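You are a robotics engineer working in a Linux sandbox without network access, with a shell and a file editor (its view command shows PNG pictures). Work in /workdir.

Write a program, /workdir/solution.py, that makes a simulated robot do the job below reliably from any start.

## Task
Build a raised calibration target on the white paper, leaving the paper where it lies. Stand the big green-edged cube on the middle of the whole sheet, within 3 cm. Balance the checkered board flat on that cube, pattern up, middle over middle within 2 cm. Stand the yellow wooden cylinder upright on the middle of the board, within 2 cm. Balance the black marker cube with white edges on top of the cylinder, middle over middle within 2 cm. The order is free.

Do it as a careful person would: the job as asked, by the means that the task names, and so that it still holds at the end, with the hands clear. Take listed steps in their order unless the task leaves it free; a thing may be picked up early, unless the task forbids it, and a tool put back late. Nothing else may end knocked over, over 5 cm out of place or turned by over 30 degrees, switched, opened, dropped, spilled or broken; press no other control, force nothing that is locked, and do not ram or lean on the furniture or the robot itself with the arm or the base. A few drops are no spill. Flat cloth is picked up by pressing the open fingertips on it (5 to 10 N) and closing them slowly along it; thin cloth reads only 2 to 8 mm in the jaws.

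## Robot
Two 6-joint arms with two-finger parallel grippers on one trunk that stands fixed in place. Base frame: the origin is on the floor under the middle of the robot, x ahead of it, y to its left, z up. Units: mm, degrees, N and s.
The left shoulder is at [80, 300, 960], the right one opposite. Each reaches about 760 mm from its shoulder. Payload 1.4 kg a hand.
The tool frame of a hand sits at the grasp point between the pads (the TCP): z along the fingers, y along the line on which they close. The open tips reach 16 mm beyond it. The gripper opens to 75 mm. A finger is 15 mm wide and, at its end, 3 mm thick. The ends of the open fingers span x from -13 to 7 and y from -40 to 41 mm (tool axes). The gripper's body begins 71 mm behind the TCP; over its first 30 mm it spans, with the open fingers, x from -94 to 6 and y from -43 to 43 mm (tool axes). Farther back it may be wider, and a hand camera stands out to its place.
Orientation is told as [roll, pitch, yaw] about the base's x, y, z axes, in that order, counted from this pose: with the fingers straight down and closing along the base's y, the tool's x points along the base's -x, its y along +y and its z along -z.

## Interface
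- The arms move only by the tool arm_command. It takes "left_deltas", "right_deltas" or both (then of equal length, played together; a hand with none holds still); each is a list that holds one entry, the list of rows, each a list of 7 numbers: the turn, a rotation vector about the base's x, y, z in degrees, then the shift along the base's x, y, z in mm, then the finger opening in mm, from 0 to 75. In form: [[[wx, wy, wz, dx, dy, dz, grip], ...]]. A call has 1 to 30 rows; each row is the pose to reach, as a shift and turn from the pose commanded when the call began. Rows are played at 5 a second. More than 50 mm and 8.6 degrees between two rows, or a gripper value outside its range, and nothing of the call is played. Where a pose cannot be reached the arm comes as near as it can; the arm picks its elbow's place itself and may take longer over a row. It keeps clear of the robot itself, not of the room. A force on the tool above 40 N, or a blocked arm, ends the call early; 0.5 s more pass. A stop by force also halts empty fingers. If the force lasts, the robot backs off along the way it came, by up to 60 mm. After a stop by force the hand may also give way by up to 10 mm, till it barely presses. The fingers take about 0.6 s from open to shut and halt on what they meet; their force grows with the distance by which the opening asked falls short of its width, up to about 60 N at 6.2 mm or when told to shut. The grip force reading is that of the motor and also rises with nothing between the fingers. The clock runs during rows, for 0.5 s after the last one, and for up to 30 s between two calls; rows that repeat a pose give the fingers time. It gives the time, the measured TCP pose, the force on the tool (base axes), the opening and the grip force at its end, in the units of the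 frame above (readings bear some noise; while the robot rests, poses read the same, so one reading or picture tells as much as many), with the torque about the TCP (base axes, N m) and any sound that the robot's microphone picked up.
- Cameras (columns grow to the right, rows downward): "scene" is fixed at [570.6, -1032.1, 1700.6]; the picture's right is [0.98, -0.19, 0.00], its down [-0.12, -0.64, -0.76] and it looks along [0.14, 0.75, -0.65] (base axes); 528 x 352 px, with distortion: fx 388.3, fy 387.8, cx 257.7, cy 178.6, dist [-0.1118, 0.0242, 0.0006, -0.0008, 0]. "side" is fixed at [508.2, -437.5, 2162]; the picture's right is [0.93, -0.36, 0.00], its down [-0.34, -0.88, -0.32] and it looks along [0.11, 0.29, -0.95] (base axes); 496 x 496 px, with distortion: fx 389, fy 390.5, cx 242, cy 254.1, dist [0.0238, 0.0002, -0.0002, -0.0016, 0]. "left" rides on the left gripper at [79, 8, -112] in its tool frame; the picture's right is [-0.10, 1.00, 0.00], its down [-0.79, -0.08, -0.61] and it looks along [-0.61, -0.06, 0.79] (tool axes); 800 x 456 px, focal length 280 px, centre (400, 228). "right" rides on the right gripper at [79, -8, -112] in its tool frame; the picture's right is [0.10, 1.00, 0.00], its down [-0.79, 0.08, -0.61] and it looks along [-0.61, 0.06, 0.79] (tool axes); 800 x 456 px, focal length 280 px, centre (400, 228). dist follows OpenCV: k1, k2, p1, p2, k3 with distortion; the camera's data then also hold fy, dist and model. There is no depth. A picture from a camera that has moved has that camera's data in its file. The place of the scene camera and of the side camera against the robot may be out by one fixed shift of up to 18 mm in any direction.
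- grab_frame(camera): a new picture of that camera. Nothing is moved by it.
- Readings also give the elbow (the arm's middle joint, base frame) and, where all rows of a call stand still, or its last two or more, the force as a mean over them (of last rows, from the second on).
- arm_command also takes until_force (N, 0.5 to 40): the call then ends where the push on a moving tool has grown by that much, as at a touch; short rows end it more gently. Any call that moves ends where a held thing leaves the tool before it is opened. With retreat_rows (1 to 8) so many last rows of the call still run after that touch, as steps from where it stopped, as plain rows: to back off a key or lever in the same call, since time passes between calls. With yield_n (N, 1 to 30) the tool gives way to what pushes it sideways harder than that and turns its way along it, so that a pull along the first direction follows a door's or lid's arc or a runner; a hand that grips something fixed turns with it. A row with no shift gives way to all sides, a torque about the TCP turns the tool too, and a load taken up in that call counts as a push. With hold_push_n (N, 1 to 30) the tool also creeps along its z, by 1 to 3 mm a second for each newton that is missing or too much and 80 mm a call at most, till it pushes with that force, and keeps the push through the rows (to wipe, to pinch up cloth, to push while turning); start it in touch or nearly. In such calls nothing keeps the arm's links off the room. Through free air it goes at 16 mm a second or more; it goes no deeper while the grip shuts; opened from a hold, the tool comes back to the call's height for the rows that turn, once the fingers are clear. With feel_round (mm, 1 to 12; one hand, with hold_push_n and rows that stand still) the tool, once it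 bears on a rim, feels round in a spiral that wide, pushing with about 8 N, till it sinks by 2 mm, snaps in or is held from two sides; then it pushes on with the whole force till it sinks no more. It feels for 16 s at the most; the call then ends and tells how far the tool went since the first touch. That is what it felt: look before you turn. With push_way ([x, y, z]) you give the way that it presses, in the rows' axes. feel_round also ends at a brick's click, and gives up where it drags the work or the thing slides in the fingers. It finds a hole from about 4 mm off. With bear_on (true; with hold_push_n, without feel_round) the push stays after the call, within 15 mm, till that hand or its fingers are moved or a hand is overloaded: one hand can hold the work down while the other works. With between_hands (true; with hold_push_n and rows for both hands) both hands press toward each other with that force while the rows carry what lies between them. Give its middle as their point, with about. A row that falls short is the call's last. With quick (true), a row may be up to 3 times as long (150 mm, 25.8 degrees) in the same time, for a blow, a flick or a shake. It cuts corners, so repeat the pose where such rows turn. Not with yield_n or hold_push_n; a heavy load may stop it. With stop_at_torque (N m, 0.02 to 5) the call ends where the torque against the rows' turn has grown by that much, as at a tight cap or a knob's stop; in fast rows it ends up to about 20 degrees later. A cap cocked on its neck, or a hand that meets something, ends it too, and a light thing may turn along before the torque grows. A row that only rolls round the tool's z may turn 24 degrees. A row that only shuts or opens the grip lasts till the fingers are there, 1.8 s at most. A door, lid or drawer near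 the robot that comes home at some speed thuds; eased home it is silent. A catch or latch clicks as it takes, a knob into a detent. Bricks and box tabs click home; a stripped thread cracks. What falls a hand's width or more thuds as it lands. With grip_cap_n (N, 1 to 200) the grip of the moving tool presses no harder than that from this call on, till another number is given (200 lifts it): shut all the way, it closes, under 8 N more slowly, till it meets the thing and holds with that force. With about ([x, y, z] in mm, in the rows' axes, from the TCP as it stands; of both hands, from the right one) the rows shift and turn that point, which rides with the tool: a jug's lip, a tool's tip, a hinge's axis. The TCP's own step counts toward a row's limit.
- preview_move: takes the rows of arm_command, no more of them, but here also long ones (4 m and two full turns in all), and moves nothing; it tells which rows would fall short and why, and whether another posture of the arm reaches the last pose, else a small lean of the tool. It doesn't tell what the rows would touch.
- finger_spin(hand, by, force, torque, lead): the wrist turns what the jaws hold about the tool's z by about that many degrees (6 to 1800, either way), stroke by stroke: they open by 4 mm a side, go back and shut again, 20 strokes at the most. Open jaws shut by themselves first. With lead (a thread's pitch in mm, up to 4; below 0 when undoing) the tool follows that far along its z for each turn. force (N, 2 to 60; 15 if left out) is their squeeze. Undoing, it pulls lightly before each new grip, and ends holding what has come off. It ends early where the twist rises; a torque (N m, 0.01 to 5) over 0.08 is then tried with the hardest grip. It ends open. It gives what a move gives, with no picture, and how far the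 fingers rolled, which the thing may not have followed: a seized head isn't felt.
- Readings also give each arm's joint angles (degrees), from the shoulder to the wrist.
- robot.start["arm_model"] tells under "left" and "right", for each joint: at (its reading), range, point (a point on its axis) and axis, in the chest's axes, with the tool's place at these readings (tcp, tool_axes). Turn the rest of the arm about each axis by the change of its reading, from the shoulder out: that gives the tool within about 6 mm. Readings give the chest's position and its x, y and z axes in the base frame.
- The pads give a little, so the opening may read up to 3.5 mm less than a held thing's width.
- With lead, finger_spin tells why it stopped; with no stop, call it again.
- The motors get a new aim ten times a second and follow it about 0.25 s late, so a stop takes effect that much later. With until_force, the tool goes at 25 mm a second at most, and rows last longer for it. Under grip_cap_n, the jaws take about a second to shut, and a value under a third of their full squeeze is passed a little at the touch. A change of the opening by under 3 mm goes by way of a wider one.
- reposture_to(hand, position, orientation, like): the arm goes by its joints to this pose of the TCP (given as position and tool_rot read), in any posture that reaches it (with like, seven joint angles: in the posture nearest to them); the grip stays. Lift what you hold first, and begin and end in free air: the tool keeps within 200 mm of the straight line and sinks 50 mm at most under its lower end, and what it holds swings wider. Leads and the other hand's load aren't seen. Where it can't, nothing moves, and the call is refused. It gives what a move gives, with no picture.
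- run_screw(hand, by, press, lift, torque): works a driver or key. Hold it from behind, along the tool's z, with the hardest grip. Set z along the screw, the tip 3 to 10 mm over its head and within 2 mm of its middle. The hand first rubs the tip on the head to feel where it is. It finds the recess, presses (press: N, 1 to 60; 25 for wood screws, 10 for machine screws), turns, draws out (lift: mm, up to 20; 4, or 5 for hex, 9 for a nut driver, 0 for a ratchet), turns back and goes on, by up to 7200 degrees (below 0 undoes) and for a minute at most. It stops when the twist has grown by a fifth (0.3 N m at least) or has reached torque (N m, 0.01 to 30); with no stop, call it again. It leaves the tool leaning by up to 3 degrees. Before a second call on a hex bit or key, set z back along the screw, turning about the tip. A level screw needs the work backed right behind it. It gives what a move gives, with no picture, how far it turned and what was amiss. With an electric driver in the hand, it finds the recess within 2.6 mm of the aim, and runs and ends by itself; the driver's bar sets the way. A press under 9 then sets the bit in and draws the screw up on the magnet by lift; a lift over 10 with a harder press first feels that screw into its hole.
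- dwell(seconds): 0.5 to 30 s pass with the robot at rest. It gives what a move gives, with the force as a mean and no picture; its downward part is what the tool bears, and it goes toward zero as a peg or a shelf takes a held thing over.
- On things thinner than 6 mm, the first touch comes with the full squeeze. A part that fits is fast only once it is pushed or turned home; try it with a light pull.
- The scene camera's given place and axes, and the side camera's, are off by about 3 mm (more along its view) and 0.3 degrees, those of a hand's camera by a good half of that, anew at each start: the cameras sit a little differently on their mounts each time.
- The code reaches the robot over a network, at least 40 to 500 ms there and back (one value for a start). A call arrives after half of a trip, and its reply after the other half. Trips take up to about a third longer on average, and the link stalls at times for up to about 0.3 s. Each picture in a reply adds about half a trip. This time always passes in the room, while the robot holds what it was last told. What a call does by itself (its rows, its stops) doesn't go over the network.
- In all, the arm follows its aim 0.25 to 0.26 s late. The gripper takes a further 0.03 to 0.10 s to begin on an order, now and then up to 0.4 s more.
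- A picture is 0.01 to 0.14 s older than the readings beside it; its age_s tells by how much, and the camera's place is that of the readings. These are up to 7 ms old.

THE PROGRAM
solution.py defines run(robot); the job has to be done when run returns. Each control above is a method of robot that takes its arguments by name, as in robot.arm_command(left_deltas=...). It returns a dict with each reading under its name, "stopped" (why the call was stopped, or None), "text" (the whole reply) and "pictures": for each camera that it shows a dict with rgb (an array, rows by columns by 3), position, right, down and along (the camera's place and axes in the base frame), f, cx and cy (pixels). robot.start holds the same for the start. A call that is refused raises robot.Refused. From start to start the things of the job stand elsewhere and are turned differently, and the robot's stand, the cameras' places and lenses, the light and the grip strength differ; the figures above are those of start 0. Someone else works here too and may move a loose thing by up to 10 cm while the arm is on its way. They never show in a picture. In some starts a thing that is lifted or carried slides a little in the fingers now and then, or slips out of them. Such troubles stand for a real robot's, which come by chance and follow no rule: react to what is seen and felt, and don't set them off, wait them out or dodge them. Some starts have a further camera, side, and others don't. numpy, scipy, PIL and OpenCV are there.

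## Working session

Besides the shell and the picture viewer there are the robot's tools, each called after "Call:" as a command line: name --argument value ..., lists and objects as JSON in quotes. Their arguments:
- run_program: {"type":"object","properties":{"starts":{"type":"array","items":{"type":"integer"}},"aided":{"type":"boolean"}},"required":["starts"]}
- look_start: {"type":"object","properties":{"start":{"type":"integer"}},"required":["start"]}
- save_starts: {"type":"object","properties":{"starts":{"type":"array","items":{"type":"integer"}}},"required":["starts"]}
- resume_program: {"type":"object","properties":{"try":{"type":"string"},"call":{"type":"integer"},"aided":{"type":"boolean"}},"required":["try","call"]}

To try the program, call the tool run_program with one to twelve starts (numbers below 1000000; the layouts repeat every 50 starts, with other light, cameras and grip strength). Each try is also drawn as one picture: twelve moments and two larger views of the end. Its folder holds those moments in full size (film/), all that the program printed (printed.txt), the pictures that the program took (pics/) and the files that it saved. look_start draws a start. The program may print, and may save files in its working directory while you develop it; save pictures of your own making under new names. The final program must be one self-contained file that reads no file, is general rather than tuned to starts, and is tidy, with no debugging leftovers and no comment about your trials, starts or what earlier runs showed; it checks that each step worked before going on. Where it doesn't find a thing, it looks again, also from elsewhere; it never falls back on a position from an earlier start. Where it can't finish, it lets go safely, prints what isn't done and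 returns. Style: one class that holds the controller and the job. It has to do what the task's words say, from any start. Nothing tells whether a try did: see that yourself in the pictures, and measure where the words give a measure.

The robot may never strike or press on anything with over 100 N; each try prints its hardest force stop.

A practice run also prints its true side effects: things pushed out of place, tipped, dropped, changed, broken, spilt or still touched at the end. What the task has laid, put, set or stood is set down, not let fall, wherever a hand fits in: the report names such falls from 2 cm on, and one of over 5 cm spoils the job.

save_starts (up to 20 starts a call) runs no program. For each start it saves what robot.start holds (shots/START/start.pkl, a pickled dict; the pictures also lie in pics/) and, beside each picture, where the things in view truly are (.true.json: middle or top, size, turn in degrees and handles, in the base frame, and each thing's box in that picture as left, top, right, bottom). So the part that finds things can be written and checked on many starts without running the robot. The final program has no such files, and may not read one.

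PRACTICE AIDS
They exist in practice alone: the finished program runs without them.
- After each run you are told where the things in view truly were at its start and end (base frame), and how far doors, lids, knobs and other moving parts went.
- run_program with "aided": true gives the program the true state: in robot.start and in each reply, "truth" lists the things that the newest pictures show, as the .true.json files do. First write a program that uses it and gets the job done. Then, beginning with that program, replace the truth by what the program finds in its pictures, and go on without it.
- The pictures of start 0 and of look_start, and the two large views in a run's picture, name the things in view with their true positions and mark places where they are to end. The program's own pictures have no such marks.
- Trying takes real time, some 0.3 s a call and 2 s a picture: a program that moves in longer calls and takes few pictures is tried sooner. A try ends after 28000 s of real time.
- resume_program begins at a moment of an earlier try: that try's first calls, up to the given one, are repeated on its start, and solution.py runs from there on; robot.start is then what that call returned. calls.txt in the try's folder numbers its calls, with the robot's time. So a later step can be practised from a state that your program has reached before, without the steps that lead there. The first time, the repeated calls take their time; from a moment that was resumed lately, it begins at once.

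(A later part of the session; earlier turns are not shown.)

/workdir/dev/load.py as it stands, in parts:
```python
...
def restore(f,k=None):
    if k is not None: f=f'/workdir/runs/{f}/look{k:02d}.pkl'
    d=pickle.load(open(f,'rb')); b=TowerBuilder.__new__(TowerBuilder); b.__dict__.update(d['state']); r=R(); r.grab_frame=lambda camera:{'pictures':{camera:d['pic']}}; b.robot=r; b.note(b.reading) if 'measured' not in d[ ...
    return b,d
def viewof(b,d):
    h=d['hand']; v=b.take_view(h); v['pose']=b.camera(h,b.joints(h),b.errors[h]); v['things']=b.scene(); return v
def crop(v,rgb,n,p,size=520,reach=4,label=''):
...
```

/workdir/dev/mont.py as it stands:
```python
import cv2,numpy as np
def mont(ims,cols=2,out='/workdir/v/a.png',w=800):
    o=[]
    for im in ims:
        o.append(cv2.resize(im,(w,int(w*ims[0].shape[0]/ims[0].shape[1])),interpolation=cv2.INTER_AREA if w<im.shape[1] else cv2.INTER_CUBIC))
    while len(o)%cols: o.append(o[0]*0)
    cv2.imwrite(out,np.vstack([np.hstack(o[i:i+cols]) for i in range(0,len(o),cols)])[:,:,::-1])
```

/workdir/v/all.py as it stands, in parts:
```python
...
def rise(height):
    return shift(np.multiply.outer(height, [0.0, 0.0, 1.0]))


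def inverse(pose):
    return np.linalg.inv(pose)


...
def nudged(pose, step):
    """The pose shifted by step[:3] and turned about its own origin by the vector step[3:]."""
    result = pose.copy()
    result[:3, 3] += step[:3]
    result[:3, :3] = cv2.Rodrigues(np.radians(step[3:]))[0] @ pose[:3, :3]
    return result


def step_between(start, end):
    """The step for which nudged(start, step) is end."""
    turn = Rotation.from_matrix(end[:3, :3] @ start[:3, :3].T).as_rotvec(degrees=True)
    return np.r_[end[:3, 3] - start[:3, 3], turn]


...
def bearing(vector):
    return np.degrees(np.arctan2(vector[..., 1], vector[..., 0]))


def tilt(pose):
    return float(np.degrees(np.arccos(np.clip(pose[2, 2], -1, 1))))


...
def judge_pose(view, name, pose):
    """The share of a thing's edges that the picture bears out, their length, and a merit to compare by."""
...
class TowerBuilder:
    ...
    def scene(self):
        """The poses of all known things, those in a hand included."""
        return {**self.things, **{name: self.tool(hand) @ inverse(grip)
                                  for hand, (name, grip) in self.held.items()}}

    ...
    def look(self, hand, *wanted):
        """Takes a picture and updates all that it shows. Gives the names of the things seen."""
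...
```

Call:
run_program --starts '[519,510,527]' --aided true

```text
start 519: the program ran to its end; ended at 430 s after 177 calls; force stops 0; side effects: none; picture: runs/047_start519/film.png
truly, at the start (base frame, mm): test cube middle [530.0, 237.0, 890.0], turned -105.0 degrees; workbench top top [864.0, -130.0, 860.0], turned -90.0 degrees; calibration board middle [556.0, -188.0, 869.0], turned -90.0 degrees; wooden cylinder middle [751.0, -283.0, 895.0], turned 127.0 degrees; marker cube middle [505.0, 42.0, 885.0], turned 110.0 degrees; paper sheet middle [730.0, -80.0, 860.0], its own corners [[627.0, 63.0, 860.0], [617.0, -216.0, 861.0], [833.0, -223.0, 860.0], [843.0, 56.0, 861.0]], 100% lying open; test cube middle [784.0, -450.0, 880.0], turned -90.0 degrees
truly, at the end (base frame, mm): test cube middle [714.0, -86.0, 890.0], turned 171.0 degrees; workbench top top [864.0, -130.0, 860.0], turned -90.0 degrees; calibration board middle [715.0, -87.0, 929.0], turned -120.0 degrees; wooden cylinder middle [715.0, -85.0, 973.0], turned 133.0 degrees; marker cube middle [716.0, -87.0, 1033.0], turned 114.0 degrees
offsets [17.6  1.4  1.7  2. ]

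start 510: the program ran to its end; ended at 280 s after 134 calls; force stops 0; side effects: none; picture: runs/047_start510/film.png
truly, at the start (base frame, mm): test cube middle [429.0, 300.0, 890.0], turned 55.0 degrees; workbench top top [714.0, -80.0, 860.0], turned -90.0 degrees; calibration board middle [499.0, -292.0, 869.0], turned -90.0 degrees; wooden cylinder middle [739.0, -200.0, 895.0], turned 17.0 degrees; marker cube middle [405.0, -62.0, 885.0], turned 69.0 degrees; test cube middle [637.0, -400.0, 880.0], turned -90.0 degrees; paper sheet middle [580.0, -30.0, 860.0], its own corners [[477.0, 113.0, 860.0], [467.0, -166.0, 861.0], [683.0, -173.0, 860.0], [693.0, 106.0, 861.0]], 100% lying open
truly, at the end (base frame, mm): test cube middle [580.0, -32.0, 890.0], turned 42.0 degrees; workbench top top [714.0, -80.0, 860.0], turned -90.0 degrees; calibration board middle [582.0, -31.0, 929.0], turned -87.0 degrees; wooden cylinder middle [581.0, -29.0, 973.0], turned 41.0 degrees; marker cube middle [582.0, -28.0, 1033.0], turned 122.0 degrees; test cube middle [637.0, -400.0, 880.0], turned -90.0 degrees
truly, parts that move: clear button slides from 0 (shut) to 3 (open) mm: -0 at the start, -0 to -0 on the way, -0 at the end; capture button slides from 0 (shut) to 3 (open) mm: -0 at the start, -0 to -0 on the way, -0 at the end
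offsets [2.  1.2 2.6 0.6]

start 527: the program ran to its end; ended at 309 s after 149 calls; force stops 0; side effects: none; picture: runs/047_start527/film.png
truly, at the start (base frame, mm): test cube middle [549.0, 258.0, 890.0], turned -64.0 degrees; workbench top top [764.0, 20.0, 860.0], turned -90.0 degrees; calibration board middle [511.0, -257.0, 869.0], turned -90.0 degrees; wooden cylinder middle [608.0, -123.0, 895.0], turned 56.0 degrees; marker cube middle [454.0, 145.0, 885.0], turned 147.0 degrees; test cube middle [680.0, -300.0, 880.0], turned -90.0 degrees; paper sheet middle [630.0, 70.0, 860.0], its own corners [[527.0, 213.0, 860.0], [517.0, -66.0, 861.0], [733.0, -73.0, 860.0], [743.0, 206.0, 861.0]], 100% lying open
truly, at the end (base frame, mm): test cube middle [630.0, 69.0, 890.0], turned -131.0 degrees; workbench top top [764.0, 20.0, 860.0], turned -90.0 degrees; calibration board middle [629.0, 71.0, 929.0], turned 0.0 degrees; wooden cylinder middle [628.0, 72.0, 973.0], turned 103.0 degrees; marker cube middle [633.0, 69.0, 1033.0], turned 156.0 degrees; test cube middle [680.0, -300.0, 880.0], turned -90.0 degrees
offsets [1.5 2.2 1.1 3.7]
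```

```bash
cd /workdir/runs; head -c 300 ../solution.py; echo; grep -n "PLAN" 047_start519/log.txt | cut -c1-170; awk '/PLAN cylinder direct/{p=1} /PLAN marker/{p=0} p' 047_start519/log.txt | cut -c1-210; cat 043_start519/pics/185_right.json
```

```text
"""Builds a raised calibration target on the paper: green cube, board, cylinder, marker cube.

The hand cameras fit edge models of the things. One Kalman filter joins these fits into the
things' places and into each arm's calibration. Grips and routes are chosen by searching a
kinematic and collisio
23:[24 60s] PLAN green relay left ease 0.41 pitch 31 heading -15 offsets [inf inf inf inf] grip [0. 0. 3.]
43:[43 104s] PLAN green direct right ease 0.59 pitch 63 heading 36 offsets [inf inf inf inf] grip [-18.    0.   23.8]
67:[66 164s] PLAN board pull right ease 1.04 pitch 39 heading 0 offsets [17.8  inf  inf  inf] grip 
85:[83 200s] PLAN board direct left ease 0.87 pitch 69 heading -45 offsets [17.6  inf  inf  inf] grip [-59. -39.   0.]
113:[111 267s] PLAN cylinder relay right ease 0.76 pitch 64 heading 0 offsets [17.7  0.7  inf  inf] grip [ 0.  0. 20.]
135:[133 321s] PLAN cylinder direct right ease 1.08 pitch 76 heading 0 offsets [17.7  0.5  inf  inf] grip [0. 0. 8.]
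156:[153 366s] PLAN marker direct right ease 1.07 pitch 83 heading 20 offsets [17.7  0.3  2.9  inf] grip [0. 0. 3.]
[133 321s] PLAN cylinder direct right ease 1.08 pitch 76 heading 0 offsets [17.7  0.5  inf  inf] grip [0. 0. 8.]
[134 323s]    fingers r 75.0 75.0 0.1 [-0.5  0.5  0.1 -0.  -0.  -0. ]
[135 326s]    travel r miss [ 1.5 -0.3 -0.4  0.3  0.3 -0.1] F [ 3.  1. -1.] w 75.0 at [ 522. -264.  975.] el 133
[136 326s] look41 r  pap[-0.9  3.   0.5] gre[-1.5  2.6  0.3] cyl[ 1.1  1.6 -0. ] blu[ 2.9  1.2 -0.1]
[137 330s]    glide r miss [-2.6  0.5 -5.  -0.2  0.5  0.3] F [-0.  0.  2.] w 75.0 at [ 522. -264.  915.] el 139
[138 332s]    glide r miss [-0.6 -1.2 -1.3  0.1  0.4 -0.3] F [ 1.  1. -3.] w 75.0 at [ 522. -264.  915.] el 139
[139 332s] look42 r  gre[-1.5  2.6  0.3] cyl[ 1.4  1.5 -0. ] blu[ 2.8  1.2 -0.1]
[140 336s]    glide r miss [-1.6 -0.2 -3.1 -0.2  0.4 -0. ] F [-3.  1.  1.] w 75.0 at [ 570. -264.  903.] el 127
[141 338s]    glide r miss [1.  0.1 0.3 0.2 0.1 0. ] F [ 1.  1. -3.] w 75.0 at [ 570. -264.  903.] el 127
[142 338s] look43 r  cyl[ 0.7  1.5 -0.1]
[143 342s]    fingers r 0 34.5 51.8 [-0.4  0.2  0.5  0.1 -0.1  0. ]
[144 344s]    glide r miss [-0.3 -0.3 -3.1 -0.   0.1 -0.1] F [ 0.  1. -4.] w 34.5 at [ 572. -265.  934.] el 125
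[145 349s]    travel r miss [-1.3  0.7 -5.  -0.1  0.4 -0. ] F [-3. -1.  0.] w 34.5 at [ 716.  -83. 1012.] el 56
[146 349s] look44 r  boa[-2.6  4.1  0.6] cyl[0.3 3.9 0.7]t0/1 grip[-1.8 -0.1  0.8  0.1  0.2 -0.3]
[147 355s]    glide r miss [-0.3  0.2 -1.  -0.2  0.   0. ] F [-0. -0.  1.] w 34.5 at [714. -82. 991.] el 60
[148 355s] look45 r  cyl[-0.3  4.8  0.7] grip[-0.  -0.  -0.   0.   0.2 -0. ]
[149 359s]    glide r miss [ 1.1  0.4  2.4  0.6 -0.8 -0.3] F [2. 0. 2.] w 34.5 at [714. -82. 979.] el 63
[150 361s]    unload r miss [ 0.5 -0.4  0.5  0.1 -0.2 -0. ] F [-0. -1. -1.] w 34.5 at [715. -82. 982.] el 63
[151 363s]    fingers r 75.0 74.9 0.1 [-1.2  0.2 -2.1 -0.1  0.3  0. ]
[152 366s]    glide r miss [-0.9  0.7 -1.4  0.1  0.3  0.3] F [ 5.  1. -0.] w 74.9 at [658. -98. 993.] el 86
[153 366s] look46 r  gre[-1.5  2.6  0.4] cyl[-0.   2.8  0.6]
{"position": [599.5, -117.0, 927.0], "right": [-0.259, 0.964, -0.0612], "down": [-0.4472, -0.0636, 0.8922], "along": [0.856, 0.2584, 0.4476], "f": 279.7, "cx": 400.0, "cy": 228.0, "age_s": 0.045}
```

```bash
cd /workdir/dev; cat > c18.py <<'E'
exec(open('load.py').read())
from PIL import Image
b,d=restore('047_start519',44)
def pic(n):
    j=json.load(open(f'/workdir/runs/043_start519/pics/{n}.json')); j['rgb']=np.array(Image.open(f'/workdir/runs/043_start519/pics/{n}.png').convert('RGB')); return j
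b.things['board']=nudged(b.things['board'],[2,1,0,0,0,9])
ims=[]
for n in ('176_right','178_left','180_right','185_right'):
    h=n[4:]; p=pic(n); b.robot.grab_frame=lambda camera:{'pictures':{camera:p}}
    g0=b.held['right'][1]; t=time.time(); seen=b.look(h,*(['board'] if n<'179' else []))
    print(n,seen,'%.1fs'%(time.time()-t),step_between(inverse(g0),inverse(b.held['right'][1])),b.scene()['cylinder'][:3,3],tilt(b.scene()['cylinder']),b.things['board'][:3,3],bearing(b.things['board'][:3,0]))
    v=viewof(b,dict(hand=h)); ims.append(crop(v,p['rgb'],'cylinder',b.scene()['cylinder'],label=n))
    if h=='right':
        for dz in range(-24,25,4):
            q=rise(dz)@b.scene()['cylinder']; print('   ',dz,{k:round(float(x),2) for k,x in judge_pose(v,'cylinder',q).items()})
Image.fromarray(np.hstack(ims)).save('/workdir/v/c18.png')
E
python c18.py
```

```text
176_right {'cylinder'} 3.8s [-3.5  0.   2.1 -0.   0.3  0.1] [714.7 -79.8 999. ] 3.1742300512806114 [714.8 -82.8 929.6] -111.10318284647728
    -24 {'share': 0.57, 'merit': 0.67, 'length': 513.15}
    -20 {'share': 0.53, 'merit': 0.62, 'length': 500.86}
    -16 {'share': 0.44, 'merit': 0.54, 'length': 489.34}
    -12 {'share': 0.43, 'merit': 0.53, 'length': 478.56}
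    -8 {'share': 0.45, 'merit': 0.55, 'length': 468.58}
    -4 {'share': 0.44, 'merit': 0.54, 'length': 459.47}
    0 {'share': 0.8, 'merit': 0.91, 'length': 450.92}
    4 {'share': 0.61, 'merit': 0.73, 'length': 442.85}
    8 {'share': 0.41, 'merit': 0.49, 'length': 435.2}
    12 {'share': 0.0, 'merit': 0.38, 'length': 427.93}
    16 {'share': 0.0, 'merit': 0.36, 'length': 420.99}
    20 {'share': 0.0, 'merit': 0.31, 'length': 414.35}
    24 {'share': 0.0, 'merit': 0.25, 'length': 407.98}
178_left {'green', 'board', 'cylinder', 'edge', 'paper'} 1.5s [ 1.9 -1.  -2.   0.1  2.3 -0.4] [712.8 -81.6 997.1] 0.8691885676119329 [713.8 -81.8 929.5] -111.56394156914709
180_right {'cylinder'} 3.6s [-2.6  1.   2.1 -0.   0.4  0.2] [710.7 -74.7 983.4] 0.515827941447371 [713.8 -81.8 929.5] -111.56394156914709
    -24 {'share': 0.69, 'merit': 0.83, 'length': 331.46}
    -20 {'share': 0.65, 'merit': 0.78, 'length': 345.29}
    -16 {'share': 0.6, 'merit': 0.72, 'length': 347.78}
    -12 {'share': 0.58, 'merit': 0.69, 'length': 360.11}
    -8 {'share': 0.57, 'merit': 0.68, 'length': 371.62}
    -4 {'share': 0.47, 'merit': 0.55, 'length': 455.92}
    0 {'share': 0.82, 'merit': 0.91, 'length': 447.34}
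    4 {'share': 0.56, 'merit': 0.66, 'length': 439.19}
    8 {'share': 0.43, 'merit': 0.5, 'length': 431.44}
    12 {'share': 0.35, 'merit': 0.41, 'length': 424.05}
    16 {'share': 0.33, 'merit': 0.39, 'length': 416.97}
    20 {'share': 0.0, 'merit': 0.31, 'length': 410.19}
    24 {'share': 0.0, 'merit': 0.3, 'length': 403.67}
185_right {'cylinder'} 3.5s [25.8 -0.1  4.6  0.  -0.1 -0.2] [713.8 -79.9 957.5] 1.5061556739815072 [713.8 -81.8 929.5] -111.56394156914709
    -24 {'share': 0.48, 'merit': 0.58, 'length': 221.72}
    -20 {'share': 0.56, 'merit': 0.67, 'length': 236.69}
    -16 {'share': 0.53, 'merit': 0.64, 'length': 256.93}
    -12 {'share': 0.61, 'merit': 0.72, 'length': 269.54}
    -8 {'share': 0.66, 'merit': 0.8, 'length': 281.37}
    -4 {'share': 0.68, 'merit': 0.81, 'length': 298.11}
    0 {'share': 0.77, 'merit': 0.93, 'length': 308.04}
    4 {'share': 0.69, 'merit': 0.83, 'length': 322.77}
    8 {'share': 0.63, 'merit': 0.75, 'length': 331.27}
    12 {'share': 0.58, 'merit': 0.7, 'length': 344.24}
    16 {'share': 0.58, 'merit': 0.7, 'length': 351.32}
    20 {'share': 0.52, 'merit': 0.62, 'length': 357.79}
    24 {'share': 0.52, 'merit': 0.61, 'length': 390.35}
```

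View /workdir/v/c18.png

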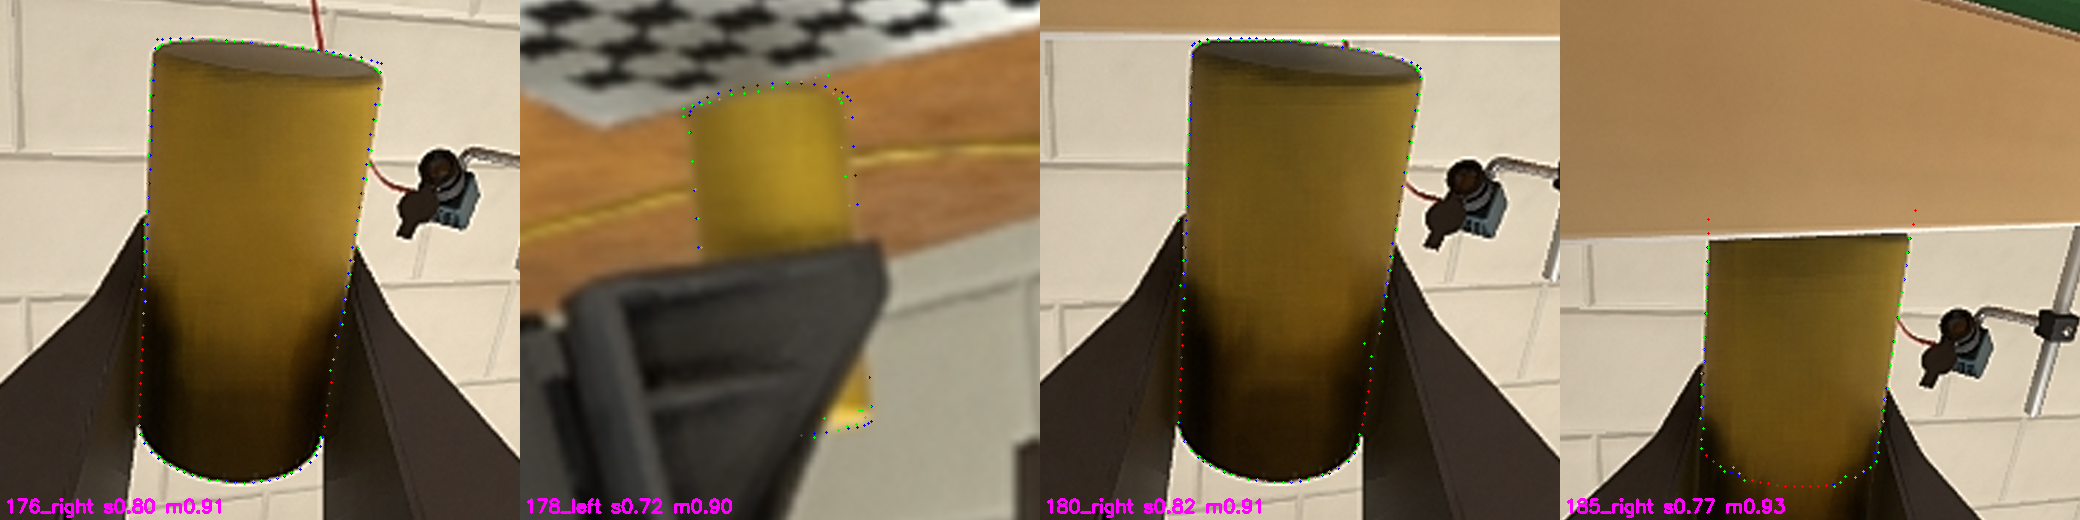

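```bash
cd /workdir; ls; ls dev; cat dev/mk.sh; wc -l dev/p*.py dev/final_043.py; ls runs | tail -5
```

```text
dev
pics
runs
shots
solution.py
start0
summ.py
toy
v
a1.py
a2.py
a3.py
a4.py
a5.py
a6.py
a7.py
b1.py
b2.py
c1.py
c10.py
c11.py
c12.py
c13.py
c14.py
c15.py
c16.py
c17.py
c18.py
c2.py
c3.py
c4.py
c5.py
c6.py
c7.py
c8.py
c9.py
devwrap.py
droptest.py
e1.py
e2.py
e3.py
e4.py
err.pkl
final_028.py
final_043.py
kin0.py
last_dev.py
load.py
m1.py
m2.py
m3.py
m4.py
m5.py
m6.py
mk.sh
mont.py
old
old2
old3
old4
old5
old6
p1_geometry.py
p2_vision.py
p3_sense.py
p4_plan.py
p5_move.py
p6_job.py
pops.npy
pops.py
poptest.py
t1.py
t2.py
t3.py
t4.py
t5.py
t6.py
tiptest.py
vis0.py
x1.py
x2.py
x3.py
x3h.py
x4.py
cd /workdir/dev; cat p[0-9]_*.py > ../solution.py; [ "$1" = final ] || cat devwrap.py >> ../solution.py; python -c "import ast;ast.parse(open('/workdir/solution.py').read())"
   347 dev/p1_geometry.py
   317 dev/p2_vision.py
   256 dev/p3_sense.py
   295 dev/p4_plan.py
   132 dev/p5_move.py
   328 dev/p6_job.py
    13 dev/pops.py
    40 dev/poptest.py
  1675 dev/final_043.py
  3403 total
045_start519
046_start519
047_start510
047_start519
047_start527
```

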